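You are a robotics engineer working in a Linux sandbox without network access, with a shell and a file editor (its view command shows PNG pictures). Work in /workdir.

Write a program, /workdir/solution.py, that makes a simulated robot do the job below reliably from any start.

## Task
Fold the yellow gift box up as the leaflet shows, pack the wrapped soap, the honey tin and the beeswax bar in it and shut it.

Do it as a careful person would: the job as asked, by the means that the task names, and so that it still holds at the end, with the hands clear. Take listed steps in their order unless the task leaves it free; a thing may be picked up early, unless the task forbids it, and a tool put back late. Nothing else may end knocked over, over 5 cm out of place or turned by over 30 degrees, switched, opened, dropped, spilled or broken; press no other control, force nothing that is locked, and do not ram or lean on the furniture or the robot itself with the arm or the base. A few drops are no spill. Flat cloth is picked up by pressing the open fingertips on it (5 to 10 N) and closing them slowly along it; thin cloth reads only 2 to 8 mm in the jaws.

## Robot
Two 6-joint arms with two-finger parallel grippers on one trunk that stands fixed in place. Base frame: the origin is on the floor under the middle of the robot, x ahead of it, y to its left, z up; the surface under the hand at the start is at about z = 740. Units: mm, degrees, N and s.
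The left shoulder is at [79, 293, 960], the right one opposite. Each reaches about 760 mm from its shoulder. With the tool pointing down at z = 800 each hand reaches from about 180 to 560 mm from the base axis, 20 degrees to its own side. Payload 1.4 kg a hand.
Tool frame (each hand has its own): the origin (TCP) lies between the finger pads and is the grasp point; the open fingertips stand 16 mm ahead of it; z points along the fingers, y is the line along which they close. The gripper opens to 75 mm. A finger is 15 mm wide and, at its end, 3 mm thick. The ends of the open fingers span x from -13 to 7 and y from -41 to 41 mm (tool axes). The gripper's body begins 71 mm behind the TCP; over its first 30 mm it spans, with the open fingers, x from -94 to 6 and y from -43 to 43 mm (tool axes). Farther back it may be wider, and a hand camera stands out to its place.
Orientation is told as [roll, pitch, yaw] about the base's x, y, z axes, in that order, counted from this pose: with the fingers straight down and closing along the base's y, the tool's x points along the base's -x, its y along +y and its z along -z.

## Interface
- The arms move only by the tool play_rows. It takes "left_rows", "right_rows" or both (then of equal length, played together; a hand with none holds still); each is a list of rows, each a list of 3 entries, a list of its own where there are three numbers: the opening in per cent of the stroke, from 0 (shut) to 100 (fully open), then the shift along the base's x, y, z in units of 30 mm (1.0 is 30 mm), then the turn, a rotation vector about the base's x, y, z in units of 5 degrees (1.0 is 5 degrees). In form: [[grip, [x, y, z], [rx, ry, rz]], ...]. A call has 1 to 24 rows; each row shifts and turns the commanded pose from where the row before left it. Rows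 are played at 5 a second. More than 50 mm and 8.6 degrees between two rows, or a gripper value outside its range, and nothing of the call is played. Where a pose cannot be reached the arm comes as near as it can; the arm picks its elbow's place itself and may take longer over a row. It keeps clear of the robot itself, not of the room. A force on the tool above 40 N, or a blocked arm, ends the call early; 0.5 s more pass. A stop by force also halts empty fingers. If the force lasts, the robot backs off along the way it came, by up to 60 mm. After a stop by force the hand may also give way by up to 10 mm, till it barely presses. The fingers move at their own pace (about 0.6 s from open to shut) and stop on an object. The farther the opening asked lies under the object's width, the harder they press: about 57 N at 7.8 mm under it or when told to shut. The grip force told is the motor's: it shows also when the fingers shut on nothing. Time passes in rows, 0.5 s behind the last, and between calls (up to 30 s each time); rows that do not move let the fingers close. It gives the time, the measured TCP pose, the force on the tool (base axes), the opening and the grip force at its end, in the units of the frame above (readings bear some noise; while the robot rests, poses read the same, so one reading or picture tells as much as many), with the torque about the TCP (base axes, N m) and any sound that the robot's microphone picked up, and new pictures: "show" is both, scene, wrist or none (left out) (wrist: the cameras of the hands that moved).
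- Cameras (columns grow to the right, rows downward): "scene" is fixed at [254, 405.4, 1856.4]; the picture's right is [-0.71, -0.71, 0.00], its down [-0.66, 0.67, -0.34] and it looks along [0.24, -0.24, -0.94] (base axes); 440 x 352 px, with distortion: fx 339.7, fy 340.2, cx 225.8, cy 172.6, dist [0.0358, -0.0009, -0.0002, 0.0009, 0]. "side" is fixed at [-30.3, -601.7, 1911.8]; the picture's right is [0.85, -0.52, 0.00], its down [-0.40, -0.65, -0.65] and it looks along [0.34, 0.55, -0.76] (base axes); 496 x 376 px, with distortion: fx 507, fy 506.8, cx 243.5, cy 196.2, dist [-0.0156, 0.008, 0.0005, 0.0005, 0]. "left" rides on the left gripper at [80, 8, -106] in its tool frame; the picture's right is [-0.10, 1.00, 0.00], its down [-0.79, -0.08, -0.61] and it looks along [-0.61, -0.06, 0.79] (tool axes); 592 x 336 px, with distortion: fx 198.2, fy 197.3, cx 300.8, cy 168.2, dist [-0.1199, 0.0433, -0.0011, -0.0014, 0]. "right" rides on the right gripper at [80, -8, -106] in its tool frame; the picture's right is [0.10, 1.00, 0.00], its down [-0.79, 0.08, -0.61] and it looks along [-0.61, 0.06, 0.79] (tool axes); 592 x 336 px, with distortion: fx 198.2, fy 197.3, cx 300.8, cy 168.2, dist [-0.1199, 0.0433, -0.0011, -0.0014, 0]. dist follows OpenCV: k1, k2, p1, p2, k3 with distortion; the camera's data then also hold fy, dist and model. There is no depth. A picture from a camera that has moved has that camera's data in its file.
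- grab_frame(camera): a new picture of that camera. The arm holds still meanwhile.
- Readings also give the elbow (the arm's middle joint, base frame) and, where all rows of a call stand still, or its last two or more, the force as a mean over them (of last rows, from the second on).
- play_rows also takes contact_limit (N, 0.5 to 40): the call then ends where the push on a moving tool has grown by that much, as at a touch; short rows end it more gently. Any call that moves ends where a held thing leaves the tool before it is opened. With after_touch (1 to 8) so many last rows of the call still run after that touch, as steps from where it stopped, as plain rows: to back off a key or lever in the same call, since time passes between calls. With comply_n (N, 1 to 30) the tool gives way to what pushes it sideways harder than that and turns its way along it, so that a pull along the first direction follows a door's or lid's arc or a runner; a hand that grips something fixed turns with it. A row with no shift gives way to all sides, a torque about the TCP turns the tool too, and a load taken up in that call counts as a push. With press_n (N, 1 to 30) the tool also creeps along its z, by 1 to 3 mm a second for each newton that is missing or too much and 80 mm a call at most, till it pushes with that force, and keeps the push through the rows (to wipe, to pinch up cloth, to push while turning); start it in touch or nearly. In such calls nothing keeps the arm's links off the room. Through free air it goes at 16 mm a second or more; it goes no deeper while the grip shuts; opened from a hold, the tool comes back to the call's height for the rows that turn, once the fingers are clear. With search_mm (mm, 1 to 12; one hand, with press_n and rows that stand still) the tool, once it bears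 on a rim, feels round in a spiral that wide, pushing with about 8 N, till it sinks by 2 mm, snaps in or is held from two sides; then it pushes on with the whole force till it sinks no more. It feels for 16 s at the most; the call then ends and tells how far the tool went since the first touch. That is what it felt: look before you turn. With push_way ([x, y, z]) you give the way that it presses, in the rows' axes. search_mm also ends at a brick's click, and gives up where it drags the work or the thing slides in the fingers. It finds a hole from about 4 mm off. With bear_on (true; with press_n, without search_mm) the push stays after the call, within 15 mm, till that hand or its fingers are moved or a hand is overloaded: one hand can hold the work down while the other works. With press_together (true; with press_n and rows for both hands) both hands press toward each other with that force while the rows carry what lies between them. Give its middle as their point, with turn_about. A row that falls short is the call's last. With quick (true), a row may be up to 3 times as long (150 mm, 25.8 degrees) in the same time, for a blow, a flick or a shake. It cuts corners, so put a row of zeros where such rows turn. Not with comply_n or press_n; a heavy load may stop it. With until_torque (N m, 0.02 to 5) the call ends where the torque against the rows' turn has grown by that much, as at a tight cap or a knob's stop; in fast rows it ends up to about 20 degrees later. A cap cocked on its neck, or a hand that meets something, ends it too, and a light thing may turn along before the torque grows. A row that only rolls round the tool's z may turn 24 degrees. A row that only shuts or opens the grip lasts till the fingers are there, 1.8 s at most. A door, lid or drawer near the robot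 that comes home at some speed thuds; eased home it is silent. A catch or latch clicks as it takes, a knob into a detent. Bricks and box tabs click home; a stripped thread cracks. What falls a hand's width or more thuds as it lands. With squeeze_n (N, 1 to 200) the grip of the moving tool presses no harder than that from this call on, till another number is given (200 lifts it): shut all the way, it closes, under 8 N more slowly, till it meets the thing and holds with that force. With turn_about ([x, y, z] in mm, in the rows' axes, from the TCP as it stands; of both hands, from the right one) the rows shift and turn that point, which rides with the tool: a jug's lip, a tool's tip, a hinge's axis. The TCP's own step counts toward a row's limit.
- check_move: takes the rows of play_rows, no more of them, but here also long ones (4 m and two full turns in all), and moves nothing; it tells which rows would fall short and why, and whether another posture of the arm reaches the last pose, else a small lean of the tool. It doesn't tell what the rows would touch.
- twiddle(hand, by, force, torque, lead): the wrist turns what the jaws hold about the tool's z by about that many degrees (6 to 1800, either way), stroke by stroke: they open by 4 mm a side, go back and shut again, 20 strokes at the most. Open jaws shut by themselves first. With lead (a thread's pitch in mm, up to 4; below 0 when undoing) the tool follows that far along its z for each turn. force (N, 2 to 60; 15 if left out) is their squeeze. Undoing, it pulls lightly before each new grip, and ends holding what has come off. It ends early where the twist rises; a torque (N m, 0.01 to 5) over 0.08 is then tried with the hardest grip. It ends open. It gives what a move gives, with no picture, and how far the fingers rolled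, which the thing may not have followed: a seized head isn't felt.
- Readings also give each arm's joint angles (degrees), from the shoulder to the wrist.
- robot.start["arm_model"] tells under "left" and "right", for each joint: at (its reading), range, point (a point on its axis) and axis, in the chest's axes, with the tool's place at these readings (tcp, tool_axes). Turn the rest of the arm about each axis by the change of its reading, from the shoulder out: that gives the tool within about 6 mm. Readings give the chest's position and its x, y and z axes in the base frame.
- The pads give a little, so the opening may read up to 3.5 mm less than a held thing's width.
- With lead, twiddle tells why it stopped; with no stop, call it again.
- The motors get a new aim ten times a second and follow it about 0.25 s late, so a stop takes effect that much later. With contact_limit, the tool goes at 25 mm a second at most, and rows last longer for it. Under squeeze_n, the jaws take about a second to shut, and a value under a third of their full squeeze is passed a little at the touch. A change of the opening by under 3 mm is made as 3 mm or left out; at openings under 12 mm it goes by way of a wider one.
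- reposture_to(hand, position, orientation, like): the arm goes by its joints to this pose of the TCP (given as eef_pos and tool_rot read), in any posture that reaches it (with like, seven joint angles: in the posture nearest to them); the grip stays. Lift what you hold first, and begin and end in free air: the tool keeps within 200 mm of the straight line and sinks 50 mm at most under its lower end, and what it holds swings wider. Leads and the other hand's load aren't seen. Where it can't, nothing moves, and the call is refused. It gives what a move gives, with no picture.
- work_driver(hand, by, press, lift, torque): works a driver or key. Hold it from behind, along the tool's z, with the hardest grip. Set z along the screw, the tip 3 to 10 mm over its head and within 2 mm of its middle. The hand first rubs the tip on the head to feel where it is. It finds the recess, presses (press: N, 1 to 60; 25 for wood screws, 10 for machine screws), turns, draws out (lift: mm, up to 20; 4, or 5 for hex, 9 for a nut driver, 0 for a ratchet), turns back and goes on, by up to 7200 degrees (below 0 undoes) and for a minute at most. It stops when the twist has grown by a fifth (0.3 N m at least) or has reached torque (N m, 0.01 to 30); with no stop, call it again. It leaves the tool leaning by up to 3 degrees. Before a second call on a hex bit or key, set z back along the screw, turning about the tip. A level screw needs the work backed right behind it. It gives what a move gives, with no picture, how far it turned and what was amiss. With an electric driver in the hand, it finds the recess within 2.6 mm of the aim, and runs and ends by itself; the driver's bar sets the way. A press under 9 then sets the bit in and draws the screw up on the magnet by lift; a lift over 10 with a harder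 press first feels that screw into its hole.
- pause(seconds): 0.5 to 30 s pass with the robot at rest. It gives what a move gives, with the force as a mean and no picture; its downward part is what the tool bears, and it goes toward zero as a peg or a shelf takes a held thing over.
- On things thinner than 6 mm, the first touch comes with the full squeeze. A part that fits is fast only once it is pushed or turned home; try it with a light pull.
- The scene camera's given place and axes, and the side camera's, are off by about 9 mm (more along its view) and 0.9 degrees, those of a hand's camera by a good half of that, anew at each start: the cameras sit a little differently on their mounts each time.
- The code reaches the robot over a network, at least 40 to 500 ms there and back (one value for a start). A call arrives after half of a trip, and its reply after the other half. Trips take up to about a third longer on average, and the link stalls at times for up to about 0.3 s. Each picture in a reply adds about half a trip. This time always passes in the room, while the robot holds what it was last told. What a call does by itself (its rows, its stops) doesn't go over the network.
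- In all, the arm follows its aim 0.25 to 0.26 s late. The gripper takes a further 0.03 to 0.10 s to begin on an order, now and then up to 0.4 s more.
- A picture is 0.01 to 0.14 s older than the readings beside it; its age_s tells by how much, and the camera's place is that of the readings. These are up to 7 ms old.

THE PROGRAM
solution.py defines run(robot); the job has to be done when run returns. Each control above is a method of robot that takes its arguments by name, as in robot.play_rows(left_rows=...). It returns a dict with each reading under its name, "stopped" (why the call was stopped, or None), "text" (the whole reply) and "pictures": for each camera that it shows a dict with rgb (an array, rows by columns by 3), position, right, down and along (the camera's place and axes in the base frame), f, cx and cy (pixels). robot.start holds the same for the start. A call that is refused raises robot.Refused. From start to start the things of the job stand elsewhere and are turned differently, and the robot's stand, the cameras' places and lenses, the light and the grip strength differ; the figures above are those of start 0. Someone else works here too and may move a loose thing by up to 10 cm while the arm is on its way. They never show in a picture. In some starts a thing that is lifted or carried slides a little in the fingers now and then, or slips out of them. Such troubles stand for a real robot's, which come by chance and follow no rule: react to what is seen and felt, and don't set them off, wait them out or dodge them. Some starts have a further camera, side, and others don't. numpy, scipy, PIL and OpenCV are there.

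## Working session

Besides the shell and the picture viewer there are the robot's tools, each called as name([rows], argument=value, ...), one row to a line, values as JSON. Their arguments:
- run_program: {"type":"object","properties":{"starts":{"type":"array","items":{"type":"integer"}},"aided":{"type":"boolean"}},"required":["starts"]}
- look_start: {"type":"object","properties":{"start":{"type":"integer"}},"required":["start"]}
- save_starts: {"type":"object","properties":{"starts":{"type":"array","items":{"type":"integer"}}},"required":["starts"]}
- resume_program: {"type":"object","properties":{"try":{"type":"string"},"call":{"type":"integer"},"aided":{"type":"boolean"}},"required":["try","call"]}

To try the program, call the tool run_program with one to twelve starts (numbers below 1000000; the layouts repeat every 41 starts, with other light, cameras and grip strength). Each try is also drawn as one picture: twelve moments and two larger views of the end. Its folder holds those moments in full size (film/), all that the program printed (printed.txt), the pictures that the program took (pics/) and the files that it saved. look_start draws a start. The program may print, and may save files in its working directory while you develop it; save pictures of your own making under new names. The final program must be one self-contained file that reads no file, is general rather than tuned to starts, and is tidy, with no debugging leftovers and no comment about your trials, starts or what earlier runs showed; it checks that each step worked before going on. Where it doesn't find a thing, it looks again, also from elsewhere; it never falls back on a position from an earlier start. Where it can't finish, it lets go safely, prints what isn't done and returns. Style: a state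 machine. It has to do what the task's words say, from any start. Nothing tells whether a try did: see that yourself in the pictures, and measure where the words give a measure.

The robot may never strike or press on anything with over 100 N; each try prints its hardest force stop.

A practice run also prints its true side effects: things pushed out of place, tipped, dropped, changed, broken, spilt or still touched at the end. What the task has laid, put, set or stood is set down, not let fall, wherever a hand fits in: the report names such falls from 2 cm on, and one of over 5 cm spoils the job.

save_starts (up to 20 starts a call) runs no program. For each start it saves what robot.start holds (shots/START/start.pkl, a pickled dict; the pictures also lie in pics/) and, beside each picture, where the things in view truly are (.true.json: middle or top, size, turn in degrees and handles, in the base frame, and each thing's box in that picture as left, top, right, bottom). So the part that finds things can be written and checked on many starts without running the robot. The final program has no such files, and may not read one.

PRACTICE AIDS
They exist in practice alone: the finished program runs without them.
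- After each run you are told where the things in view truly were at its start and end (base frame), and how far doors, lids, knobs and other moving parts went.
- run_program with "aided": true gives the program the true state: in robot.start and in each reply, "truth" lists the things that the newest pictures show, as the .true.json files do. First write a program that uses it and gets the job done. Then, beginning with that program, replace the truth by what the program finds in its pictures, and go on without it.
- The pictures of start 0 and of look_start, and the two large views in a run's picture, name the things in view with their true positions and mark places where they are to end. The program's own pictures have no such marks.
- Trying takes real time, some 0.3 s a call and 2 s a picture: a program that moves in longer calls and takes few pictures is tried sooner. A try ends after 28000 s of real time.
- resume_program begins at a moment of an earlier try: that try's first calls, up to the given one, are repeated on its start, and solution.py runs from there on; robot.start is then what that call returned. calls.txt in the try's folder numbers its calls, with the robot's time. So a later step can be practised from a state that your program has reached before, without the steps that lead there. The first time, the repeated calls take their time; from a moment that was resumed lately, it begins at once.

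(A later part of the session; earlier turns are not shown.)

```bash
cd /workdir && sed -n 430,835p src/e_job.py
```

```text
    def viewpoints(self, side, count=6):
        """Unlike postures from which a hand's camera sees the blank, in a short order."""
        centre = vec(*self.belief.place[:2], TABLE)
        bearing = atan2(*(centre - shoulder_of(side))[1::-1])
        q = self.planner.random.uniform(np.r_[bearing - 35, LOWEST[1:] + 8], np.r_[bearing + 35, HIGHEST[1:] - 8], (40000, 6))
        arm = Posture(side, q)
        eye, sight = arm.tcp + arm.axes @ EYE, arm.axes @ SIGHT
        distance = norm(centre - eye)
        good = ((dot(centre - eye, sight) > 0.9 * distance) & (eye[:, 2] - TABLE > 0.55 * distance) & (distance > 200)
                & (arm.axes[:, 2, 2] < -0.6) & (arm.tcp[:, 2] > TABLE + 60))
        q, distance = q[good], distance[good]
        spheres = Posture(side, q).spheres(STROKE)
        room = np.min([self.planner.clearance(*spheres), apart(spheres, self.arm_spheres(-side)) - 30,
                       (spheres[0][..., 2] - spheres[1]).min(-1) - TABLE, 6 * leeway(side, q)], 0)
        candidates = q[room > 45][np.argsort(distance[room > 45])[:max(30, (distance[room > 45] < 310).sum())]]
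        if len(candidates) < count:
            raise Trouble("there is no room to look at the blank")
        chosen = [candidates[norm(candidates - self.rig.arms[side].aim).argmin()]]
        while len(chosen) < count:
            distances = norm((candidates[:, None] - chosen) * (2, 1, 1, 1, 1, 0.6)).min(1)
            chosen.append(candidates[np.argsort(distances)[int(0.85 * len(distances))]])
        orders = ([chosen[0], *rest] for rest in itertools.permutations(chosen[1:]))
        return min(orders, key=lambda order: np.abs(np.diff([*order, PARKED[side]], axis=0)).max(1).sum())

    def first_with_room(self, ways, footing=FOOTING):
        """Of (way, tasks) in the order of liking, the first with ample room here, or the best, or None."""
        best = (-np.inf, None)
        for way, tasks in ways:
            best = max(best, (self.planner.comfort_here(tasks, footing=footing), way), key=lambda pair: pair[0])
            if best[0] > AMPLE:
                break
        return best[1]

    def crease_ways(self):
        for peak, side, y, anchor in itertools.product(CREASE_PEAKS, HAND, (35, -35), (1, -1)):
            yield (side, peak, anchor, y), [Task(side, sided(crease_front, side, {}, peak, anchor, y))]

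    def raise_tasks(self, angle, side, slant, yaw, spot):
        presser, swing = sided(press, -side, {}, *spot), sided(raise_front, side, {"front": angle}, slant, yaw)
        return [Task(-side, presser, swing[0]), Task(side, swing, presser[-1])]

    def raise_ways(self, angle):
        for spot, slant, yaw, side in itertools.product(FRONT_PRESSES, slants_for(angle), (70, 45), HAND):
            yield (side, slant, yaw, spot), self.raise_tasks(angle, side, slant, yaw, spot)

    def drag_blank(self, choices):
        """Slides the blank under the fingertips to where one of these lists of tasks has room."""
        for tasks in choices:
            plans = [plan for side in HAND for plan in self.plan_station(
                side, "flat", lambda grip: tasks, [self.belief.folds], self.belief.place + NUDGES)]
            if plans:
                _, side, option, legs = max(plans, key=lambda plan: plan[0])
                self.bring(side, "flat", option, legs)
                self.let_go(side)
                self.belief.locate(self.rig.view("scene"), 32, 60)
                self.look([side], ["front"])
                raise Shifted("the blank has been slid")
        raise Trouble("there is no place with room for the front wall")

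    def crease_front(self):
        way = self.first_with_room(self.crease_ways(), FLAT_FOOTING)
        if not way or not self.first_with_room(self.raise_ways(rest_after(way[1]))):
            return self.drag_blank(
                [Task(LEFT, crease_front({}, peak, anchor, 35)),
                 *self.raise_tasks(rest_after(peak), LEFT, slants_for(rest_after(peak))[-1], 70, FRONT_PRESSES[0])]
                for peak, anchor in itertools.product(CREASE_PEAKS[::-1], (1, -1)))
        side, *way = way
        force = 16 + 4 * min(self.tries[State.CREASE_FRONT, None], 3)
        self.follow(side, self.begin(side, crease_front, *way, force))
        self.engaged.discard(side)
        self.expect(1, front=rest_after(way[0]))
        self.creased = True

    def raise_front(self):
        angle = self.belief.folds["front"]
        way = self.first_with_room(self.raise_ways(angle))
        if not way:
            return self.drag_blank(self.raise_tasks(angle, LEFT, slant, 70, FRONT_PRESSES[0])
                                   for slant in slants_for(angle))
        side, *way, spot = way
        self.go_to(side, sided(raise_front, side, self.belief.folds, *way), self.belief.place)
        self.hold(-side, "press", press, *spot)
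        self.follow(side, self.begin(side, raise_front, *way))
        self.let_go(-side)
        self.end(side, "left front ear", "right front ear", front=87)

    def take_tipped(self, side, operation, tilts):
        """The other hand tips the blank; this one takes a flap of it, and both lower it again."""
        path = self.begin(side, operation)
        grip = self.held(-side).then(force=0 * Z, stride=12)
        tips = Path(tilted(grip if side == LEFT else grip.mirrored(), tilt) for tilt in tilts).on(side)
        self.follow(-side, [grip, tips[0]])
        self.follow(side, path.stage(0) + path.stage(1))
        self.rig.follow({side: path.stage(2), -side: tips[1:]}, self.belief.place)
        return path.stage(3)

    def tipped_tasks(self, holder, grip, operation, tilts):
        path = sided(operation, -holder, self.belief.folds)
        tipped = Path([tilted(grip if holder == RIGHT else grip.mirrored(), tilts[0])]).on(-holder)[0]
        return path, [Task(-holder, path.stage(0) + path.stage(1) + path.stage(2), tipped)]

    def raise_back(self):
        def tasks(holder, grip):
            path, tipping = self.tipped_tasks(holder, grip, raise_back, BACK_TILTS)
            presser = sided(press, holder, {}, *BACK_PRESS)
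            return tipping + [Task(holder, presser), Task(-holder, path.stage(3), presser[-1])]

        holder = self.station([LEFT, RIGHT], "front", tasks, [{"back": 40}, {"back": 60}])
        swing = self.take_tipped(-holder, raise_back, BACK_TILTS)
        self.holds[-holder] = "wing"
        self.expect(3, back=14, **{SIDE[-holder] + "wing": 20})
        self.hold(holder, "press", press, *BACK_PRESS)
        self.follow(-holder, swing)
        self.holds[-holder] = None
        self.expect(4, lid=-8, **{SIDE[-holder] + "wing": 3})
        self.belief.reset("back", 64, 6)
        self.let_go(holder)
        self.end(-holder, back=64)

    def side_station(self, side):
        """The other hand brings the box to where this one can do the ears and the flap of its side."""
        def tasks(holder, grip):
            path, tipping = self.tipped_tasks(holder, grip, crease_flap, FLAP_TILTS)
            ears = [sided(fold_ear, side, self.belief.folds, wall) for wall in self.open_ears(side)]
            return tipping + [Task(side, part, grip) for part in (path.stage(3), *ears)]

        self.station([-side], "front", tasks)

    def fold_ears(self, side):
        self.side_station(side)
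        self.bear_down(-side, 8)
        for wall in self.open_ears(side):
            self.follow(side, self.begin(side, fold_ear, wall))
            self.end(side, *["back"] * (wall == "back"), **{f"{SIDE[side]}{wall} ear": 75})

    def crease_flap(self, side):
        self.side_station(side)
        bend = self.take_tipped(side, crease_flap, FLAP_TILTS)
        self.bear_down(-side, 6)
        self.follow(side, bend)
        self.expect(2, **{SIDE[side] + "top": 1, SIDE[side] + "inner": 1})
        self.end(side, **{SIDE[side] + "outer": 30})

    def roll_wall(self, side):
        folds, first = self.belief.folds, not self.latched
        rolls = {s: sided(roll_wall, s, folds) for s in HAND}
        if first:
            ear = sided(hold_back_ear, -side, folds)
            tasks = [Task(-side, ear), Task(side, rolls[side], ear[-1]), Task(-side, rolls[-side], rolls[side][-1])]
            if self.holds[side] != "front" or self.planner.comfort_here(tasks) < 6:
                self.station([side], "front", lambda holder, grip: [Task(-side, ear.stage(0), grip), *tasks])
            ear = self.hold(-side, "ear", hold_back_ear)
            self.expect(2, back=68, **{SIDE[-side] + "back ear": UPRIGHT})
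        else:
            self.station([-side], "wall", lambda holder, grip: [Task(side, rolls[side], grip)])
            self.bear_down(-side, 6)
        path, clicks = self.begin(side, roll_wall), self.rig.clicks
        self.follow(side, path.stage(0))
        if first:
            self.follow(-side, ear.stage(1))
        self.follow(side, path.stage(1))
        for force in (20, 25):
            if self.rig.clicks == clicks:
                self.follow(side, [self.held(side).then(force=-force * Z, dwell=0.6)])
        self.expect(1 if self.rig.clicks > clicks else 8, front=UPRIGHT, back=UPRIGHT,
                    **{SIDE[side] + name: angle for name, angle in LATCHED.items()})
        if self.rig.clicks == clicks:
            raise Trouble("the tab did not click")
        self.latched.add(side)
        self.follow(side, path.stage(2))
        self.holds[side] = "wall" if first else "latch"
        self.belief.loosen("lid", 4)
        self.let_go(-side)

    def facing(self, spot):
        """A frame at this spot whose x points away from the right shoulder."""
        return vec(*spot[:2], atan2(*(spot[:2] - shoulder_of(RIGHT)[:2])[::-1]))

    def look_down_on(self, spot):
        """A picture of a spot on the table, taken by the right hand from as near as it gets."""
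        frame = self.facing(spot)
        paths = [Path.start((-back, 0, height), leaning(0, lean), STROKE) for back, height, lean in
                 ((-20, 110, 15), (20, 110, 30), (-60, 150, -10), (70, 125, 38), (150, 140, 40), (30, 220, 25))]
        card = placed(self.belief.place, np.vstack(panel_points(self.belief.folds, "cloud")))

        def room(path):
            spheres = self.planner.spheres(RIGHT, path[0], frame)
            return min(self.planner.leeway(RIGHT, path[0], frame), apart(spheres, (card, np.zeros(len(card)))) - 15,
                       self.planner.clearance(*spheres) - 15, 6)

        self.go_to(RIGHT, max(paths, key=room), frame)
        return self.rig.view("right")

    def find_good(self, good):
        """Looks for a good until the right hand's camera has seen it from close by."""
        for lookout in [None, *LOOKOUTS]:
            if good not in self.spots:
                if lookout is None:
                    self.park()
                views = [self.look_down_on(vec(*lookout))] if lookout else []
                self.note_goods(views + [self.rig.view(name) for name in self.rig.fixed_cameras])
            while good in self.spots:
                spot, view = self.spots[good], self.look_down_on(self.spots[good])
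                del self.spots[good], self.planner.solids[good]
                if good in self.note_goods([view], [good]) and norm((self.spots[good] - spot)[:2]) < 40:
                    return True
        return False

    def support_at(self, place):
        if self.board is None:
            return BOARD_SIZE[2]
        on_board = (np.abs((vec(*place[:2], 0) - vec(*self.board[:2], 0)) @ rot(self.board[2] * Z)) < BOARD_SIZE / 2)
        return BOARD_SIZE[2] * on_board.all()

    def room_for(self, side, move, frames, good):
        """How clear a hand on a good stays of the box and of the other things."""
        card = placed(self.belief.place, np.vstack(panel_points(self.belief.folds, "cloud")))
        centres, radii = self.planner.spheres(side, move, frames)
        radii = radii - 13 * (radii < 20)       # the fingers are much flatter than their spheres
        return np.minimum(apart((centres, radii), (card, np.full(len(card), 8))),
                          self.planner.clearance(centres, radii, skip=("board", good)))

    def best_pick(self, good, place, sides, grasps, skews):
        """Hand, frame and grasp of the most comfortable grip on a good, or None."""
        turns = [(turn, 0) for turn in range(0, 360, 15)] if good.round else itertools.product((0, 180), skews)
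        turns, skews = np.array(list(turns)).T
        frames, best = place + np.outer(turns + skews, Z), (2, None)
        for side, (lean, offset) in itertools.product(sides, grasps):
            if good.round and offset:
                continue
            path = pick_good(good, self.support_at(place), (lean, offset))
            liking = 16 - np.abs(skews) / 4 + offset / 6 - abs(lean) / 20 - 2 * (side == LEFT)
            score = np.min([liking, self.room_for(side, path[2], frames, good),
                            *(self.planner.leeway(side, move, frames) for move in path)], 0)
            if score.max() > best[0]:
                best = score.max(), (side, frames[score.argmax()], (lean, offset))
        return best[1]

    def places_clear_of_goods(self):
        """The places at which the box leaves the right hand room to take the goods."""
        card, (axes, origins) = cKDTree(np.vstack(panel_points(self.belief.folds, "cloud"))), table_frame(PLACES)
        free = np.ones(len(PLACES), bool)
        for good, spot in self.spots.items():
            pick = self.best_pick(good, spot, [RIGHT], [PACKING_GRASP], (0,))
            if pick:
                centres, radii = self.planner.spheres(RIGHT, pick_good(good, 0, PACKING_GRASP)[2], pick[1])
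                distances = card.query((centres - origins[:, None]) @ axes, distance_upper_bound=70)[0]
                free &= (distances - radii).min(-1) > 15
        return PLACES[free]

    def pack(self, good):
        tasks = [Task(RIGHT, set_good(g, vec(*g.berth), PACKING_GRASP, PACK_HEIGHT)) for g in GOODS]
        if self.planner.comfort_here(tasks) < 6:
            self.station(sorted(HAND, key=lambda side: not self.holds[side]), "wall", lambda holder, grip: tasks,
                         liked=[self.places_clear_of_goods()])
        for side in HAND:
            self.let_go(side)
        if not self.find_good(good):
            if self.seen_inside(good):
                return self.packed.add(good)
            raise Trouble(f"the {good.name} is not to be seen")
        direct = self.best_pick(good, self.spots[good], [RIGHT], [PACKING_GRASP], (-10, 0, 10))
        if not direct:
            return self.fetch(good)
        self.pick(good, *direct)
        self.put(RIGHT, set_good(good, vec(*good.berth), PACKING_GRASP, PACK_HEIGHT), None)
        self.packed.add(good)

    def fetch(self, good):
        """Brings a good that is hard to reach to where the right hand can take it well."""
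        most = 35 if good is WAX else 20
        pick = self.best_pick(good, self.spots[good], HAND, FETCHING_GRASPS, np.arange(-most, most + 1, 5))
        if pick:
            self.pick(good, *pick)
            self.shuttle(good, *pick)
        else:
            self.pull(good)
        raise Shifted(f"the {good.name} has been brought nearer")

    def pick(self, good, side, frame, grasp):
        support = self.support_at(frame)
        path = pick_good(good, support, grasp)
        self.go_to(side, path, frame)
        del self.spots[good], self.planner.solids[good]
        self.engaged.add(side)
        self.follow(side, path, frame)
        self.load = side, set_good(good, support * Z, grasp, 85), frame
        self.engaged.discard(side)

    def put(self, side, path, place):
        """Sets the carried good down along a path in the frame at this place, or in the box."""
        self.go_to(side, path, self.belief.place if place is None else place)
        if place is None:
            self.look([side])
        self.engaged.add(side)
        self.follow(side, path.stage(0), place)
        self.load = None
        self.follow(side, path.stage(1), place)
        self.engaged.discard(side)

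    def shuttle(self, good, side, frame, grasp):
        """Sets the carried good down on a free spot of the board or of the table."""
        middle = frame if self.board is None else self.board
        spots = [*placed(middle, np.outer(range(-100, 101, 25), Y))[:, :2],
                 *itertools.product(range(340, 541, 50), range(-440, -39, 50))]
        places = np.array([(*spot, yaw) for spot in spots for yaw in range(-90, 91, 30)])
        card = cKDTree(np.vstack(self.belief.rims()))

        def comfort(place):
            support = self.support_at(place)
            body = np.vstack([block(place, good.length + 10, good.width + wider, 20) for wider in (50, -good.width)])
            free = min(self.planner.clearance(body, skip=("board",) * bool(support)), card.query(body)[0].min() - 30)
            if free < 0 or body[:, 0].min() < self.planner.table_edge + 20:
                return -np.inf
            moves = [(side, move) for move in set_good(good, support * Z, grasp, 85)[:3:2]]
            moves += [(RIGHT, move) for move in pick_good(good, support, PACKING_GRASP)[:3:2]]
            room = min(18, *(self.planner.leeway(s, move, place) for s, move in moves))
            if room > 3:
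                room = min(room, *(self.room_for(s, move, place, good) for s, move in moves[1::2]))
            return room - norm(place - frame) / 100

        place = max(places, key=comfort)
        if comfort(place) < 0:
            raise Trouble(f"there is no free spot for the {good.name}")
        self.put(side, set_good(good, self.support_at(place) * Z, grasp, 85), place)
        self.note_spot(good, place)

    def pull(self, good):
        """Draws a good that no grasp reaches nearer, as far as its way is free."""
        place, frame = self.spots[good], self.facing(self.spots[good])
        way = rot(frame[2] * Z) @ X
        free = [distance for distance in range(10, 91, 10) if self.planner.clearance(
            block(place - distance * way, good.length, good.width, 20), skip=("board", good)) > 0]
        distance = max([d for k, d in enumerate(free) if d == 10 * k + 10] + [20])
        paths = [pull_good(good, self.support_at(place), lean, spin, distance)
                 for lean, spin in ((45, 0), (55, 90), (62, 90), (68, 90))]
        path = max(paths, key=lambda path: min(5, *(self.planner.leeway(RIGHT, move, frame) for move in path)))
        self.go_to(RIGHT, path, frame)
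        self.engaged.add(RIGHT)
        self.follow(RIGHT, path, frame)
        self.engaged.discard(RIGHT)
        self.note_spot(good, place - distance * way)

    def seen_inside(self, good):
        path = set_good(good, vec(0, 0, CARD), PACKING_GRASP, PACK_HEIGHT + 30)
        self.go_to(RIGHT, [path[0].then(gap=STROKE)], self.belief.place)
        views = [self.rig.view(name) for name in (*self.rig.fixed_cameras, "right")]
        return any(norm(place[:2] - self.belief.place[:2]) < 70 for view in views for height in (CARD, 20)
                   for _, place in spot_good(good, view, self.belief.camera(view), TABLE + height))

    def lid_station(self, holders, operations):
        """A holder brings the box to where the other hand can do the first of these, or all of them."""
        folds = self.belief.folds
        later = {**folds, "tuck": max(folds["tuck"], 78), "lid": -15}
        for count in range(len(operations), 0, -1):
            def tasks(holder, grip):
                return [Task(-holder, sided(operation, -holder, later if k else folds), grip)
                        for k, operation in enumerate(operations[:count])]
            try:
                holder = self.station(holders, "wall", tasks, [{"lid": -50}] * (crease_tuck in operations))
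            except Trouble:
                if count == 1 or self.engaged - {side for side in HAND if self.holds[side]}:
                    raise
            else:
                self.bear_down(holder, 6)
                return -holder

    def crease_tuck(self):
        side = self.lid_station([LEFT], [crease_tuck, fold_wing])
        self.follow(side, self.begin(side, crease_tuck))
        self.end(side, lid=-16, tuck=80)

    def fold_wing(self, side):
        last = self.belief.folds[SIDE[-side] + "wing"] >= 82
        self.lid_station([-side], [fold_wing, shut_lid] if last else [fold_wing])
        self.follow(side, self.begin(side, fold_wing))
        self.belief.loosen("lid", 4)
        self.end(side, **{SIDE[side] + "wing": 95})

    def shut_lid(self):
        side = self.lid_station(sorted(HAND, key=lambda side: not self.holds[side]), [shut_lid])
        path = self.begin(side, shut_lid)
        self.follow(side, path.stage(0))
        self.holds[-side] = None
        way_out = release(self.held(-side), 100)
        self.follow(-side, way_out.to(way_out[-1].point + vec(0, -side * 70, 40)))
        self.engaged.discard(-side)
        self.follow(side, path.stage(1))
        self.expect(2, tuck=92, **{SIDE[s] + "wing": 92 for s in HAND})
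        self.belief.loosen("place", (8, 8, 4))
        self.end(side, lid=90)

    def press_lid(self):
        side = max(HAND, key=lambda s: self.planner.comfort_here([Task(s, sided(press_lid, s, self.belief.folds))]))
        self.follow(side, self.begin(side, press_lid))
        self.end(side, lid=90)

    def finish(self):
        self.park()
        self.look(check=["lid"])
        self.finished = self.belief.folds["lid"] >= 86


def run(robot):
    Job(robot).run()
```

```bash
cd /workdir && cat dev.py && cat tp.py && cat rec.py && cat mk.sh && ls runs | tail -30
```

```text
# ================================================================ development harness
import pickle, time, traceback, sys
np.set_printoptions(precision=1, suppress=True, linewidth=220)
TN = {"front wall": "front", "back wall": "back", "lid": "lid", "tuck flap": "tuck"}
for _s in ("left ", "right "):
    TN.update({_s + a: _s + b for a, b in (("outer wall", "outer"), ("wall top", "top"), ("inner wall", "inner"),
              ("front ear", "front ear"), ("back ear", "back ear"), ("lid wing", "wing"))})
SH = lambda n: {"front": "F", "back": "B", "lid": "Lid", "tuck": "Tk"}.get(n) or n[0].upper() + "".join(w[0] for w in n.split()[1:])
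class Cap(BaseException): pass
class Spy:
    def __init__(s, robot):
        s.r, s.start, s.Refused, s.n, s.t = robot, robot.start, robot.Refused, 0, 0.0
        s.f, s.tr, s.recs, s.looks, s.T, s.TF, s.place, s.tilt, s.troubles = open("log.txt", "w"), open("trace.txt", "w"), [], [], {}, {}, None, 0, 0
        s.note("start", robot.start, {})
    def log(s, *a):
        for f in (s.f, s.tr): print("%3d %5.1f" % (s.n, s.t), *a, file=f, flush=True)
    def note(s, name, reply, k):
        s.t = reply.get("t", s.t); old = dict(s.TF); op = s.place
        for t in reply.get("truth") or []:
            s.T[t["name"]] = t; n = t["name"].replace("yellow gift box", "").strip()
            if n in TN: s.TF[TN[n]] = t["now"]
            if t["name"] == "yellow gift box": s.place, s.tilt = vec(*t["centre"][:2], (t["yaw"] + 180) % 180 - 90), t.get("tilt", 0)
        s.recs.append((s.n, name, k, {a: ({c: {x: y for x, y in p.items() if x != "rgb"} for c, p in b.items()} if a == "pictures" else b) for a, b in reply.items()}))
        what = name[:5] + "".join(" %s%d" % (h[0].upper(), len(k[h + "_rows"])) for h in ("left", "right") if h + "_rows" in k) + " " + str(k.get("camera", k.get("squeeze_n", k.get("seconds", ""))))
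        ch = " ".join("%s%.0f" % (SH(n), a) for n, a in s.TF.items() if abs(a - old.get(n, 0)) > 0.5)
        mv = " box%s t%s" % (s.place, s.tilt) if s.place is not None and (op is None or norm(s.place - op) > 0.5 or s.tilt) else ""
        extra = [l for l in reply["text"].splitlines() if "heard" in l or "reach" in l] if name != "start" else []
        if name != "grab_frame" or ch or mv:
            print("%3d %5.1f  %-14s g%.1f/%.1f %s%s %s" % (s.n, s.t, what, reply.get("left_finger_gap", -1), reply.get("right_finger_gap", -1), ch, mv, (reply["stopped"] or "") + " ".join(extra)), file=s.tr, flush=True)
    def __getattr__(s, name):
        def f(**k):
            if s.t > CAP: raise Cap("time cap")
            s.n += 1; reply = getattr(s.r, name)(**k); s.note(name, reply, k); return reply
        return f
    def versus(s, B, names=()):
        if s.place is None: return "place %s %s" % (B.place, " ".join("%s%.0f" % (SH(n), B.folds[n]) for n in names))
        F = B.folds
        return "dplace %s " % (B.place - s.place) + " ".join("%s %.0f/%.0f" % (SH(n), F[n], s.TF[n]) for n in s.TF if n in names or abs(F[n] - s.TF[n]) > 5)
def wrap(cls, name, before=None, after=None):
    inner = getattr(cls, name)
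    def f(self, *a, **k):
        if before: before(self, *a, **k)
        r = inner(self, *a, **k)
        if after: after(self, r, *a, **k)
        return r
    setattr(cls, name, f)
def _view(self, r, name): r.call = SPY.n
wrap(Rig, "view", after=_view)
def _prelook(self, sides=(), check=()):
    SPY.looks.append(dict(n=SPY.n, mean=self.belief.mean.copy(), cov=self.belief.cov.copy(), sides=list(sides), check=list(check)))
wrap(Job, "look", before=_prelook, after=lambda self, r, sides=(), check=(): SPY.log("  look", list(sides), SPY.versus(self.belief, check)))
def _fit(self, r, views):
    SPY.lastfit = self.match
    if not r or self.match[0] < 0.7 * self.match[1] or self.match[2] > 25: SPY.log("  fit", "ok" if r else "FAILED", [v.name for v in views], "%d/%d chi %.0f" % self.match)
wrap(Belief, "fit", after=_fit)
def _state(self, r):
    SPY.state = "%s %s" % (r[0].name, getattr(r[1], "name", r[1]) or "")
    SPY.log(SPY.state, "at", self.belief.place.round(), {HAND[k][0]: v for k, v in self.holds.items() if v} or "", "| true " + " ".join("%s%.0f" % (SH(n), a) for n, a in SPY.TF.items() if abs(a) > 2.5))
    SPY.looks.append(dict(n=SPY.n, mean=self.belief.mean.copy(), cov=self.belief.cov.copy(), state=SPY.state))
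    if r[0].name in STOP_AT: raise Cap("reached " + r[0].name)
wrap(Job, "next_state", after=_state)
def _recover(self):
    e = sys.exc_info()[1]
    if e is None: return
    SPY.troubles += 1; SPY.log("TROUBLE", e, [f.name for f in traceback.extract_tb(e.__traceback__)][1:])
    if SPY.troubles > TROUBLES: raise Cap("too many troubles")
wrap(Job, "recover", before=_recover)
wrap(Job, "begin", before=lambda self, side, op, *a: SPY.log("  begin", HAND[side], op.__name__, [x for x in a if np.isscalar(x)]))
wrap(Job, "carry", before=lambda self, side, legs: SPY.log("  carry", HAND[side], self.holds[side], np.array(legs).round().tolist()))
wrap(Job, "pick", before=lambda self, good, side, frame, *a: SPY.log("  pick", good.name, HAND[side], frame, a, "true", [SPY.T.get(good.name, {}).get(k) for k in ("centre", "yaw")]))
def _room(self, r, views):
    tr = lambda n: vec(*SPY.T[n]["centre"][:2], SPY.T[n]["yaw"]) if n in SPY.T else None
    SPY.log("  room", SPY.versus(self.belief), "leaflet" in self.planner.solids, "edge %.0f" % self.planner.table_edge, "board", self.board, tr("goods board"), [(g.name[-4:], p - tr(g.name) if g.name in SPY.T else p) for g, p in self.spots.items()])
wrap(Job, "note_room", after=_room)
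def run(robot):
    global SPY
    SPY = Spy(robot)
    try:
        job = SPY.job = Job(SPY)
        (EXPERIMENT or Job.run)(job)
    except Cap as cap: print("stopped:", cap)
    except Exception:
        traceback.print_exc(file=SPY.f); print(traceback.format_exc()[-600:])
    finally:
        print("t %.0f in %s" % (SPY.t, getattr(SPY, "state", ""))); SPY.f.flush()
        pickle.dump((SPY.recs, SPY.looks), open("record.pkl", "wb"))
from rec import *
def tips(name,n0,n1,sides=(1,-1),frame=None):
    R=Run(name)
    for n in range(n0,n1+1):
        _,c,a,r=R.recs[n]
        if c=='grab_frame': continue
        B=R.belief(n);rd=R.readings(n);ax,o=table_frame(B.place if frame is None else frame);pl,F=R.truth(n);_,F0=R.truth(n-1);s=''
        for side in sides:
            h=HAND[side]
            if c=='play_rows' and h+'_rows' not in a: continue
            A=B.true_posture(side,read_joints(rd,side));tip=(A.tcp+A.axes@TIP-o)@ax;z=ax.T@A.axes[:,2];y=ax.T@A.axes[:,1]
            s+=' %s tip%s z%s y%s g%.1f F%s'%(h[0].upper(),tip,(z*100).round().astype(int),(y*100).round().astype(int),rd[h+'_finger_gap'],(vec(*rd[h+'_wrist_force'])@ax).round().astype(int))
        ch=' '.join('%s%.0f'%(SH(k),v) for k,v in F.items() if abs(v-F0[k])>.5)
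        if s: print(n,c[:2],s,ch,'CLICK'*('click' in r['text']),'STOP'*bool(r['stopped']))
if __name__=='__main__':
    for a in sys.argv[1:]:
        p=a.split(':');print('==',a);tips(p[0] if '_' in p[0] else sorted(glob.glob('runs/*_start'+p[0]))[-1][5:],int(p[1]),int(p[2]),{'L':(1,),'R':(-1,)}.get(p[3] if len(p)>3 else '',(1,-1)))
import os
os.environ.setdefault('OMP_NUM_THREADS','1');os.environ.setdefault('OPENBLAS_NUM_THREADS','1')
import pickle,json,glob,time,sys
for f in('a_geom','b_vision','c_motion','d_ops','e_job'): exec(compile(open('src/%s.py'%f).read(),'src/%s.py'%f,'exec'))
np.set_printoptions(precision=1,suppress=True,linewidth=200)
_d=open('dev.py').read();exec(_d[_d.index('TN = '):_d.index('class Cap')])
class Run:
    def __init__(s,name):
        s.dir='runs/'+name;recs,s.looks=pickle.load(open(s.dir+'/record.pkl','rb'))
        s.recs=[]
        for r in recs:
            while len(s.recs)<r[0]: s.recs.append((len(s.recs),'refused',{},{'stopped':None,'text':''}))
            s.recs.append(r)
        fs=sorted(f for f in glob.glob(s.dir+'/pics/*.png') if '/000_' not in f)
        s.files=dict(zip([r[0] for r in s.recs if r[1]=='grab_frame'],sorted(fs,key=lambda f:int(os.path.basename(f).split('_')[0]))))
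    def readings(s,n):
        r={}
        for k in range(max(0,n-6),n+1): r.update(s.recs[k][3])
        return r
    def view(s,n):
        c,p=next(iter(s.recs[n][3]['pictures'].items()));v=View(c,{**p,'rgb':cv2.imread(s.files[n])[...,::-1].copy()},s.readings(n));v.call=n;return v
    def views_after(s,n):
        o=[]
        while n+1<len(s.recs) and s.recs[n+1][1]=='grab_frame' and s.recs[n+1][2]['camera'] not in [v.name for v in o]: n+=1;o.append(s.view(n))
        return o
    def belief(s,n):
        l=[l for l in s.looks if l['n']<=n][-1];B=Belief();B.mean,B.cov=l['mean'].copy(),l['cov'].copy();return B
    def truth(s,n):
        F={k:0. for k in FOLDS};pl=None
        for k in range(n+1):
            for t in s.recs[k][3].get('truth') or []:
                m=t['name'].replace('yellow gift box','').strip()
                if m in TN: F[TN[m]]=t['now']
                if t['name']=='yellow gift box': pl=vec(*t['centre'][:2],(t['yaw']+180)%180-90)
        return pl,F
    def commands(s,n,side):
        """commanded tool poses of the rows of call n"""
        h=HAND[side];p,R=None,None
        for k in range(n+1):
            _,name,a,r=s.recs[k];out=[]
            for g,d,w in a.get(h+'_rows',[]) if name=='play_rows' else []:
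                p=p+30*vec(*d);R=rot(5*vec(*w))@R;out.append((p,R,g*.75))
            if k==0 or r['stopped'] or 'out of reach' in r['text'] or a.get('hand')==h: p,R=vec(*r[h+'_eef_pos']),from_rpy(r[h+'_tool_rot'])
        return out
def draw(B,v,scale=1,feat=False,dots=True):
    im=v.rgb[...,::-1].copy() if not feat else cv2.applyColorMap(np.uint8(np.clip((v.gold+.2)/.7,0,1)*255),cv2.COLORMAP_TURBO)
    im=cv2.resize(im,None,fx=scale,fy=scale,interpolation=cv2.INTER_CUBIC);cam=B.camera(v)
    for r in B.rims(): cv2.polylines(im,[np.int32(((v.project(cam,r)+.5)*scale-.5)*8)],True,(255,120,0),1,cv2.LINE_AA,3)
    return im
def crop(B,v,size=420,rad=300,**k):
    if v.side: return draw(B,v,1,**k)
    cam=B.camera(v);c=placed(B.place,vec(40,0,30)[None])[0];u=v.project(cam,c);r=rad/norm(c-cam[1])*v.focal[0];sc=size/2/r
    im=cv2.copyMakeBorder(draw(B,v,sc,**k),size,size,size,size,0);x,y=np.int32(u*sc+size/2);return im[y:y+size,x:x+size]
def sheet(ims,cols,out='v/m.png'):
    rows=[ims[k:k+cols] for k in range(0,len(ims),cols)];W=max(sum(i.shape[1] for i in r) for r in rows);o=[]
    for r in rows:
        a=np.zeros((max(i.shape[0] for i in r),W,3),np.uint8);x=0
        for i in r: a[:i.shape[0],x:x+i.shape[1]]=i;x+=i.shape[1]
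        o.append(a)
    cv2.imwrite(out,np.vstack(o))
#!/bin/bash
# ./mk.sh            final build;  ./mk.sh dev "CAP=200"   adds the logging harness
cat src/a_geom.py src/b_vision.py src/c_motion.py src/d_ops.py src/e_job.py > build.py
if [ "$1" = dev ]; then { cat build.py; echo; echo "CAP=1e9;TROUBLES=99;STOP_AT=();EXPERIMENT=None"; echo "$2"; cat dev.py; } > solution.py; else cp build.py solution.py; fi
python3 -m py_compile solution.py && wc -l solution.py
053_start0
054_start0
055_start0
056_start0
056_start11
056_start13
056_start17
056_start19
056_start2
056_start23
056_start25
056_start30
056_start5
056_start8
056_start9
057_start0
057_start19
057_start30
058_start0
058_start11
058_start13
058_start16
058_start21
058_start25
058_start26
058_start29
058_start3
058_start30
058_start39
058_start8
```

```bash
cd /workdir && cat src/a_geom.py
```

```text
"""Folds the yellow gift box up, packs the soap, the wax and the tin in it and shuts it.

The program is a state machine (class Job, at the end). One hand holds the card while the other
makes a fold; after each fold the cameras measure the box, and the next state follows from that.

Units are mm, degrees, N and s. The box's frame lies on the table under the middle of its floor,
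with x toward the lid and y to the left.
"""
import collections
import enum
import functools
import itertools
import math
from dataclasses import dataclass, replace

import cv2
import numpy as np
from scipy.linalg import block_diag
from scipy.spatial import ConvexHull, cKDTree

X, Y, Z = np.eye(3)
LEFT, RIGHT = 1, -1
HAND = {LEFT: "left", RIGHT: "right"}
TABLE = 740.0


class Trouble(Exception):
    """A step did not go as planned; the hands have to let go and the box has to be looked at."""


class Shifted(Exception):
    """A thing is no longer where the step was planned for."""


# ---------------------------------------------------------------------------------- rotations

DOWN = np.diag([-1.0, 1.0, -1.0])


def vec(*values):
    return np.array(values, float)


def norm(v):
    return np.linalg.norm(v, axis=-1)


def dot(a, b):
    return (a * b).sum(-1)


def cos(degrees):
    return np.cos(np.radians(degrees))


def sin(degrees):
    return np.sin(np.radians(degrees))


def atan2(y, x):
    return np.degrees(np.arctan2(y, x))


def rot(vector):
    return cv2.Rodrigues(np.radians(np.asarray(vector, float)))[0]


def rotvec(axes):
    return np.degrees(cv2.Rodrigues(np.ascontiguousarray(axes))[0].ravel())


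def blend(first, second, share):
    return rot(rotvec(second @ first.T) * np.clip(share, 0, 1)) @ first


def from_rpy(rpy):
    return rot(rpy[2] * Z) @ rot(rpy[1] * Y) @ rot(rpy[0] * X) @ DOWN


def leaning(heading, angle, yaw=0):
    """Tool axes, turned by yaw and then leaned so that the fingers point toward the heading."""
    return rot(angle * vec(sin(heading), -cos(heading), 0)) @ rot(yaw * Z) @ DOWN


def slanted(along_x, along_y, yaw):
    """Tool axes with the fingers slanted by these angles toward x and toward y."""
    x, y = np.tan(np.radians([along_x, along_y]))
    return leaning(atan2(y, x), atan2(math.hypot(x, y), 1), yaw)


def table_frame(place):
    """Axes and origin of one or many places (x, y, yaw) on the table."""
    x, y, yaw = np.moveaxis(np.asarray(place, float), -1, 0)
    c, s, zero = cos(yaw), sin(yaw), 0 * yaw
    axes = np.stack([c, -s, zero, s, c, zero, zero, zero, zero + 1], -1)
    return axes.reshape(*yaw.shape, 3, 3), np.stack([x, y, zero + TABLE], -1)


def placed(place, points):
    """Points of a frame that stands at one or many places, in the base frame."""
    axes, origin = table_frame(place)
    return points @ np.swapaxes(axes, -1, -2) + origin[..., None, :]


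def block(place, length, width, height):
    """The corners of a block that stands at a place."""
    return placed(place, np.array(list(itertools.product((-length / 2, length / 2), (-width / 2, width / 2),
                                                         (0, height)))))


# ----------------------------------------------------------------------------------- the arms
# The joints are azimuth, shoulder, elbow, wrist pitch, wrist roll and spin. All functions here
# take any number of postures at once.

UPPER_ARM, FOREARM, WRIST, ELBOW_BEND = 264.0, 252.2, 73.8, 13.76
WRIST_TO_TCP = vec(44, 0, 166.5)
LOWEST, HIGHEST = vec(-140, -88, 25, -88, -88, -118), vec(140, 118, 175, 88, 88, 118)
STIFFNESS = vec(80, 80, 80, 12, 10, 10)
FRICTION = vec(0.14, 0.34, 0.19, 0.19, 0.19, 0.19)
LINK_MASS = vec(1.47, 0.98, 0.47, 0.4, 0.7)
TIP = vec(0, 0, 16)
EYE, SIGHT = vec(80, 0, -106), vec(-0.42, 0, 0.907)     # a hand's camera, and where it sees past the fingers
STROKE = 75.0

# Spheres round the hand: x, y, z, radius, and how far each moves in y with the opening.
HAND_SPHERES = np.array(
    [(-44, 0, z, 32, 0) for z in (-190, -160, -130, -105)]
    + [(x, y, -82, 27, 0) for x in (-76, -44, -12) for y in (-25, 25)]
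    + [(x, 0, -117, 12, 0) for x in (0, 26, 52)] + [(80, y, -115, 22, 0) for y in (-14, 14)]
    + [(x, s * y, z, r, s / 2) for s in (-1, 1)
       for x, y, z, r in ((0, 2, 8, 9), (-6, 4, -12, 13), (-14, 9, -36, 19), (-12, 10, -60, 17),
                          (-46, 10, -60, 17), (-78, 10, -64, 17))], float)

# The robot keeps these spheres round the hand, and two round the wrist, off its deck and arm mounts.
GUARDS, GUARD_RADII = np.array([(-20, 0, -25), (-44, 0, -65), (82, 0, -118)], float), vec(77, 95, 45, 57, 57)


def shoulder_of(side):
    return vec(60, 300 * side, 960)


class Posture:
    """Where an arm's joints, their axes and its tool lie at the joint angles q."""

    def __init__(self, side, q):
        azimuth, shoulder, elbow, pitch, roll, spin = np.moveaxis(np.asarray(q)[..., None], -2, 0)
        out, across = cos(azimuth) * X + sin(azimuth) * Y, cos(azimuth) * Y - sin(azimuth) * X

        def raised(angle):
            return sin(angle) * out + cos(angle) * Z

        link, roll_axis = raised(shoulder + elbow + pitch), raised(shoulder + elbow + pitch - 90)
        fingers = cos(roll) * link + sin(roll) * across
        sideways = cos(roll) * across - sin(roll) * link
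        base = shoulder_of(side) + 0 * out
        upper = base + 20 * out
        middle = upper + UPPER_ARM * raised(shoulder)
        lower = middle + FOREARM * raised(shoulder + elbow - ELBOW_BEND)
        wrist = lower + WRIST * link
        self.points = np.stack([base, upper, middle, lower, wrist, wrist], -2)
        self.hinges = np.stack([Z + 0 * out, across, across, across, roll_axis, -fingers], -2)
        self.axes = np.stack([-cos(spin) * roll_axis - sin(spin) * sideways,
                              cos(spin) * sideways - sin(spin) * roll_axis, fingers], -1)
        self.tcp = wrist + self.axes @ WRIST_TO_TCP

    def torques(self, point, force):
        """Joint torques (N m) of a force that acts at a point."""
        lever = point[..., None, :] - self.points
        return dot(np.cross(lever, force[..., None, :]), self.hinges) / 1000

    def weight_torques(self):
        p = np.moveaxis(self.points, -2, 0)
        centres = ((p[1] + p[2]) / 2, (p[2] + p[3]) / 2, 0.4 * p[3] + 0.6 * p[4], p[4],
                   p[4] + 70 * self.axes[..., 2])
        return sum(self.torques(centre, -9.81 * mass * Z) * (np.arange(6) <= link + 1)
                   for link, (centre, mass) in enumerate(zip(centres, LINK_MASS)))

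    def spheres(self, gap):
        """Centres and radii of spheres that cover the arm and its hand."""
        p = np.moveaxis(self.points, -2, 0)
        motor = p[4] + 65 * self.hinges[..., 4, :]
        links = [(a + share * (b - a), radius)
                 for a, b, radius, count in ((p[1], p[2], 45, 4), (p[2], p[3], 40, 6),
                                             (p[3], p[4], 38, 2), (p[4], motor, 35, 2))
                 for share in np.arange(1, count + 1) / count]
        hand = HAND_SPHERES[:, :3] + np.asarray(gap)[..., None, None] * HAND_SPHERES[:, 4:] * Y
        hand = hand @ np.swapaxes(self.axes, -1, -2) + self.tcp[..., None, :]
        centres = np.concatenate([np.stack([c for c, _ in links], -2), hand], -2)
        return centres, np.r_[[r for _, r in links], HAND_SPHERES[:, 3]]


def elbow_angles(out, up):
    """Shoulder and elbow angles that put the forearm's end so far out and up."""
    span = np.minimum(np.hypot(out, up), UPPER_ARM + FOREARM)
    corner = (UPPER_ARM ** 2 + span ** 2 - FOREARM ** 2) / (2 * UPPER_ARM * span)
    shoulder = atan2(out, up) - np.degrees(np.arccos(np.clip(corner, -1, 1)))
    forearm = atan2(out - UPPER_ARM * sin(shoulder), up - UPPER_ARM * cos(shoulder))
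    return shoulder, forearm - shoulder + ELBOW_BEND


def inverse(side, tcp, axes):
    wrist = tcp - axes @ WRIST_TO_TCP - shoulder_of(side)
    azimuth = atan2(wrist[..., 1], wrist[..., 0])
    out = cos(azimuth)[..., None] * X + sin(azimuth)[..., None] * Y
    fingers, thumb = axes[..., 2], axes[..., 0]
    lean = atan2(-dot(fingers, out), -fingers[..., 2])
    roll = np.degrees(np.arcsin(np.clip(dot(fingers, np.cross(Z, out)), -1, 1)))
    shoulder, elbow = elbow_angles(dot(wrist, out) + WRIST * sin(lean) - 20,
                                   wrist[..., 2] + WRIST * cos(lean))
    unspun = sin(lean)[..., None] * Z - cos(lean)[..., None] * out
    spin = -atan2(dot(np.cross(unspun, thumb), fingers), dot(unspun, thumb))
    return np.stack([azimuth, shoulder, elbow, lean + 180 - shoulder - elbow, roll, spin], -1)


def leeway(side, q):
    """Degrees left to the nearest joint limit, or half the millimetres to the robot's own body."""
    arm = Posture(side, q)
    hand = GUARDS @ np.swapaxes(arm.axes, -1, -2) + arm.tcp[..., None, :]
    x, y, z = np.moveaxis(np.concatenate([hand, arm.points[..., 3:5, :]], -2), -1, 0)
    deck = norm(np.maximum(np.stack([x - 155, np.abs(y) - 419, np.abs(z - 830) - 13], -1), 0))
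    mount = norm(np.maximum(np.stack([np.hypot(x - 58, np.abs(y) - 300) - 51, np.abs(z - 913) - 70], -1), 0))
    room = (np.minimum(deck, mount) - GUARD_RADII).min(-1)
    return np.minimum(np.minimum(q - LOWEST, HIGHEST - q).min(-1), room / 2)


def lifted(q, height):
    """The posture q with the hand raised and drawn in a little."""
    forearm = q[1] + q[2] - ELBOW_BEND
    shoulder, elbow = elbow_angles(UPPER_ARM * sin(q[1]) + FOREARM * sin(forearm) - 0.35 * height,
                                   UPPER_ARM * cos(q[1]) + FOREARM * cos(forearm) + height)
    return np.clip(vec(q[0], shoulder, elbow, q[1:4].sum() - shoulder - elbow, q[4], q[5]),
                   LOWEST + 4, HIGHEST - 4)


# ------------------------------------------------------------------------------------ the box

CARD = 3.0
WALL_X, WALL_Y, RIM = 51.5, 88.3, 73.0
SIDE = {LEFT: "left ", RIGHT: "right "}


class Panel:
    """A panel of the flat blank, hinged to its parent along a line through `pivot`."""

    def __init__(self, parent, pivot, outward, outline):
        self.parent, self.pivot, self.hinge = parent, vec(*pivot, 0), np.cross(vec(*outward, 0), Z)
        corners = np.c_[outline, np.zeros(len(outline))]
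        if np.cross(corners, np.roll(corners, -1, 0))[:, 2].sum() < 0:
            corners = corners[::-1]
        rim, edge, normals = [], [], []
        for a, b in zip(corners, np.roll(corners, -1, 0)):
            length = norm(b - a)
            rim += list(np.linspace(a, b, math.ceil(length / 14), endpoint=False))
            for s in np.arange(3, length - 2, 6):
                edge.append(a + (b - a) * s / length)
                normals.append(np.cross(b - a, Z) / length)
        self.rim, self.edge, self.normals = np.array(rim), np.array(edge), np.array(normals)
        self.bounds = ConvexHull(corners[:, :2]).equations
        spans = [np.arange(low + 7, high, 14) for low, high in zip(corners.min(0)[:2], corners.max(0)[:2])]
        grid = np.array(list(itertools.product(*spans, [0]))).reshape(-1, 3)
        self.cloud = np.vstack([self.rim, grid[self.covers(grid)]])

    def covers(self, points):
        return (points[:, :2] @ self.bounds[:, :2].T + self.bounds[:, 2]).max(1) < 0


def cut_blank():
    def both(half):
        return half + [(x, -y) for x, y in half[::-1]]

    panels = {
        "floor": Panel(None, (0, 0), (1, 0), both([(-WALL_X, WALL_Y), (WALL_X, WALL_Y)])),
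        "front": Panel("floor", (-WALL_X, 0), (-1, 0),
                       both([(-WALL_X, 84.9), (-125, 84.9), (-125, 10), (-116, 4)])),
        "back": Panel("floor", (WALL_X, 0), (1, 0), both([(WALL_X, 84.9), (124.7, 84.9)])),
        "lid": Panel("back", (124.7, 0), (1, 0), both([(124.7, 77), (224, 77)])),
        "tuck": Panel("lid", (224, 0), (1, 0), both([(224, 73.5), (277, 71), (287, 63), (291, 52)])),
    }
    ear = [(53.5, 84.9), (53.5, 126), (58, 132), (106, 132), (121.8, 108), (122.5, 84.9)]
    wing = [(127, 77), (127, 86), (137, 111), (153, 130), (168, 140.5), (186, 141.5), (193, 140),
            (214, 80), (215, 77)]
    for side, prefix in SIDE.items():
        for name, parent, hinge, outline in (
                ("front ear", "front", 84.9, [(-x, y) for x, y in ear]),
                ("back ear", "back", 84.9, ear),
                ("wing", "lid", 77, wing),
                ("outer", "floor", WALL_Y, [(-52.5, WALL_Y), (52.5, WALL_Y), (52.5, 161.4), (-52.5, 161.4)]),
                ("top", prefix + "outer", 161.4, [(-52.5, 161.4), (52.5, 161.4), (52.5, 168.1), (-52.5, 168.1)]),
                ("inner", prefix + "top", 168.1, [(-48.3, 168.1), (48.3, 168.1), (46, 240), (-46, 240)])):
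            panels[prefix + name] = Panel(parent, (0, side * hinge), (0, side),
                                          [(x, side * y) for x, y in outline])
    return panels


PANELS = cut_blank()
FOLDS = [name for name in PANELS if name != "floor"]


def lineage(name):
    """The folds that carry a panel, from its own down to the floor."""
    return [] if name == "floor" else [name] + lineage(PANELS[name].parent)


def panel_frame(folds, name):
    """Turn and shift that take a panel from the flat blank to its place in the box's frame."""
    axes, shift = np.eye(3), np.zeros(3)
    for fold in lineage(name):
        panel = PANELS[fold]
        turn = rot(panel.hinge * folds.get(fold, 0))
        axes, shift = turn @ axes, turn @ (shift - panel.pivot) + panel.pivot
    return axes, shift + CARD / 2 * Z


def on_panel(folds, name, x, y, inward=0):
    axes, shift = panel_frame(folds, name)
    return axes @ vec(x, y, inward) + shift


def panel_normal(folds, name):
    return panel_frame(folds, name)[0][:, 2]


def panel_points(folds, part):
    """For each panel its `rim` or `cloud` points in the box's frame."""
    frames = ((getattr(panel, part), *panel_frame(folds, name)) for name, panel in PANELS.items())
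    return [points @ axes.T + shift for points, axes, shift in frames]


def hidden(folds, eye, points):
    """Which points the card hides from an eye, all in the box's frame."""
    result = np.zeros(len(points), bool)
    for name, panel in PANELS.items():
        axes, shift = panel_frame(folds, name)
        start, ends = (eye - shift) @ axes, (points - shift) @ axes
        beyond = ends[:, 2] * np.sign(start[2]) < -CARD
        share = start[2] / np.where(beyond, start[2] - ends[:, 2], 1)
        result |= beyond & panel.covers(start + (ends - start) * share[:, None])
    return result
```

```bash
cd /workdir && for s in 21 25; do echo == $s; sed -n 1,60p runs/058_start$s/log.txt | cut -c1-170 | head -42; done
```

```text
== 21
  0   0.0 SURVEY  at [400. 200.   0.]  | true 
  4   5.0   room dplace [16.3  0.3  1.2]  True edge 342 board [ 709.9 -173.9  111. ] None [('soap', array([ 21.6,   3.2, 180.3])), (' bar', array([ 20.7,   2.6, 179.5])),
  4   5.0 CALIBRATE 1 at [491. 221.  -3.]  | true 
 24  37.6 CALIBRATE -1 at [489. 222.  -3.]  | true 
 45  63.7   room dplace [ 5.9 -0.2  0.6]  True edge 331 board [ 695.1 -172.2  111. ] None [('soap', array([  7.3,   0.1, 179.7])), (' bar', array([  6.3,   0.1, 178.9])),
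 45  63.7 CREASE_FRONT  at [481. 221.  -3.]  | true 
 45  63.7   begin left crease_front [34, 1, 35, 20]
 48  70.8   look [1] dplace [ 5.9 -0.1  0.6] 
 55  93.6 RAISE_FRONT  at [481. 221.  -3.]  | true F11
 56  99.4   begin right press [33, 70, 16]
 59 103.9   look [-1] dplace [ 6.1 -0.   0.7] 
 60 107.5   begin left raise_front [25, 70]
 63 108.6   look [1] dplace [ 6.3 -0.3  0.7] 
 75 131.1   fit ok ['scene', 'side', 'left'] 562/568 chi 32
 75 131.1   look [1] dplace [ 5.7 -0.6  0.5] F 83/80 Rfe -10/-1 Lfe 1/-1
 75 131.1 RAISE_BACK  at [493. 222. -10.]  | true F80
 75 131.1   begin left grip_front [45, 0, -1]
 78 135.1   look [1] dplace [ 5.9 -0.8  0.5] Rfe -8/-1
 80 140.0   carry left front [[476.0, 241.0, -20.0], [460.0, 260.0, -30.0]]
 82 143.4   begin right raise_back []
 85 145.1   look [-1] dplace [ 5.3 -1.7  0.7] Rfe -8/-1
 89 154.2   begin left press [0, 140, 18]
 94 159.3   look [1] dplace [ 5.9 -1.5  0.3] F 85/80 Rfe -8/-1 B 13/4 Lid -0/6
103 181.9   look [-1] dplace [5.5 0.5 0.8] Rfe -7/-1 B 65/65
103 181.9 FOLD_EARS -1 at [452. 263. -32.]  | true F80 B65 Rw4
103 181.9   begin left grip_front [45, 0, -1]
106 185.7   look [1] dplace [5.4 0.2 0.7] 
108 190.6   carry left front [[476.0, 261.0, -26.0], [500.0, 260.0, -20.0]]
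110 193.8   begin right fold_ear ['front']
113 197.2   look [-1] dplace [6.6 0.4 0.7] 
122 210.1   look [-1] dplace [ 4.6 -0.3  0.6] Rfe 78/80
122 210.1   begin right fold_ear ['back']
125 213.1   look [-1] dplace [ 4.5 -0.2  0.6] 
134 225.9   look [-1] dplace [4.8 0.4 0.5] B 55/54 Rbe 76/72
134 225.9 CREASE_FLAP -1 at [500. 263. -19.] {'l': 'front'} | true F89 Rfe80 B54 Rbe72 Lid-6 Rw4
134 225.9   begin right crease_flap []
137 229.3   look [-1] dplace [4.8 0.2 0.6] 
150 250.0   look [-1] dplace [3.4 1.2 0.2] F 83/89 Ro 35/35 Rbe 78/72
150 250.0 FOLD_EARS 1 at [498. 263. -21.] {'l': 'front'} | true F89 Rfe82 Ro35 B55 Rbe72 Lid-6 Rw4
150 250.0   carry left front [[479.0, 252.0, -20.0], [460.0, 240.0, -20.0]]
155 260.0   begin right grip_front [50, -30, 1]
159 265.1   look [-1] dplace [ 4.2  1.  -0.3] Rbe 77/72
== 25
  0   0.0 SURVEY  at [400. 200.   0.]  | true 
  4   5.8   room dplace [-1.7 -1.  -0.2]  True edge 277 board [ 529.8 -261.9   84. ] [ 538. -264.   84.] [('soap', array([  1.1, -20.5,  -0.4])), (' bar', array([-7. , -0
  4   5.8 CALIBRATE 1 at [462. 155.  32.]  | true 
 23  29.1 CALIBRATE -1 at [472. 151.  32.]  | true 
 44  54.8   room dplace [ 5.3 -2.3  0.1]  True edge 283 board [ 541.9 -267.2   84. ] [ 538. -264.   84.] [('soap', array([ 3.7, -3.1, -0.7])), (' bar', array([ 1.9, -2.8,
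 44  54.8 CREASE_FRONT  at [469. 154.  32.]  | true 
 44  54.8   begin left grip_flat [0]
 47  61.6   look [1] dplace [ 5.3 -2.3  0.1] 
 48  64.7   carry left flat [[454.0, 134.0, 32.0], [439.0, 114.0, 7.0]]
 55  73.3   look [1] dplace [ 5.1 -1.4 -0.7] F -0/0
 55  73.3 CREASE_FRONT  at [440. 119.  31.]  | true 
 55  73.3   begin left crease_front [43, 1, 35, 22.0]
 58  78.2   look [1] dplace [ 5.  -1.4 -0.7] 
 66 102.2 RAISE_FRONT  at [440. 119.  31.]  | true F18
 67 107.6   begin right press [33, 75, 16]
 70 111.6   look [-1] dplace [ 5.8 -1.2 -0.7] 
 71 114.7   begin left raise_front [16, 45]
 74 115.7   look [1] dplace [ 5.6 -1.3 -0.7] 
 87 137.5   look [1] dplace [ 5.3 -1.7 -0.4] F 20/19 Lfe -3/0 Rfe -4/0
 87 137.5 RAISE_FRONT  at [442. 123.  27.]  | true F19
 88 141.6   begin right press [33, 75, 16]
 91 142.6   look [-1] dplace [ 5.5 -1.2 -0.4] 
 92 145.7   begin left raise_front [25, 45]
 95 146.7   look [1] dplace [ 5.5 -1.1 -0.5] 
109 169.4   fit ok ['scene', 'side', 'left'] 570/597 chi 31
109 169.4   look [1] dplace [ 5.3 -1.9  0.2] F 19/19 Lfe 1/0 Rfe -20/0
109 169.4 RAISE_FRONT  at [450. 132.  19.]  | true F19
110 172.9   begin right press [33, 75, 16]
113 174.1   look [-1] dplace [ 5.4 -1.7  0.2] Rfe -18/0
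114 177.2   begin left raise_front [25, 45]
117 178.2   look [1] dplace [ 5.6 -1.6  0.2] Rfe -17/0
129 199.1   look [1] dplace [ 5.5 -1.8  0.2] F 19/19 Lfe 2/0 Rfe -4/0
129 199.1 RAISE_FRONT  at [457. 137.  14.]  | true F19
130 202.8   begin right press [33, 75, 16]
133 203.8   look [-1] dplace [ 5.6 -1.6  0.2] 
134 206.9   begin left raise_front [25, 70]
137 207.9   look [1] dplace [ 5.6 -1.2  0.1] 
150 229.7   fit ok ['scene', 'side', 'left'] 523/536 chi 36
150 229.7   look [1] dplace [ 5.4 -1.7  0.2] F 83/80 Lfe 12/-1 Rfe -7/-1
150 229.7 RAISE_BACK  at [468. 144.   6.]  | true F80
150 229.7   begin left grip_front [45, 0, -1]
153 232.8   look [1] dplace [ 5.5 -1.4  0.1] Lfe 13/-1 Rfe -7/-1
```

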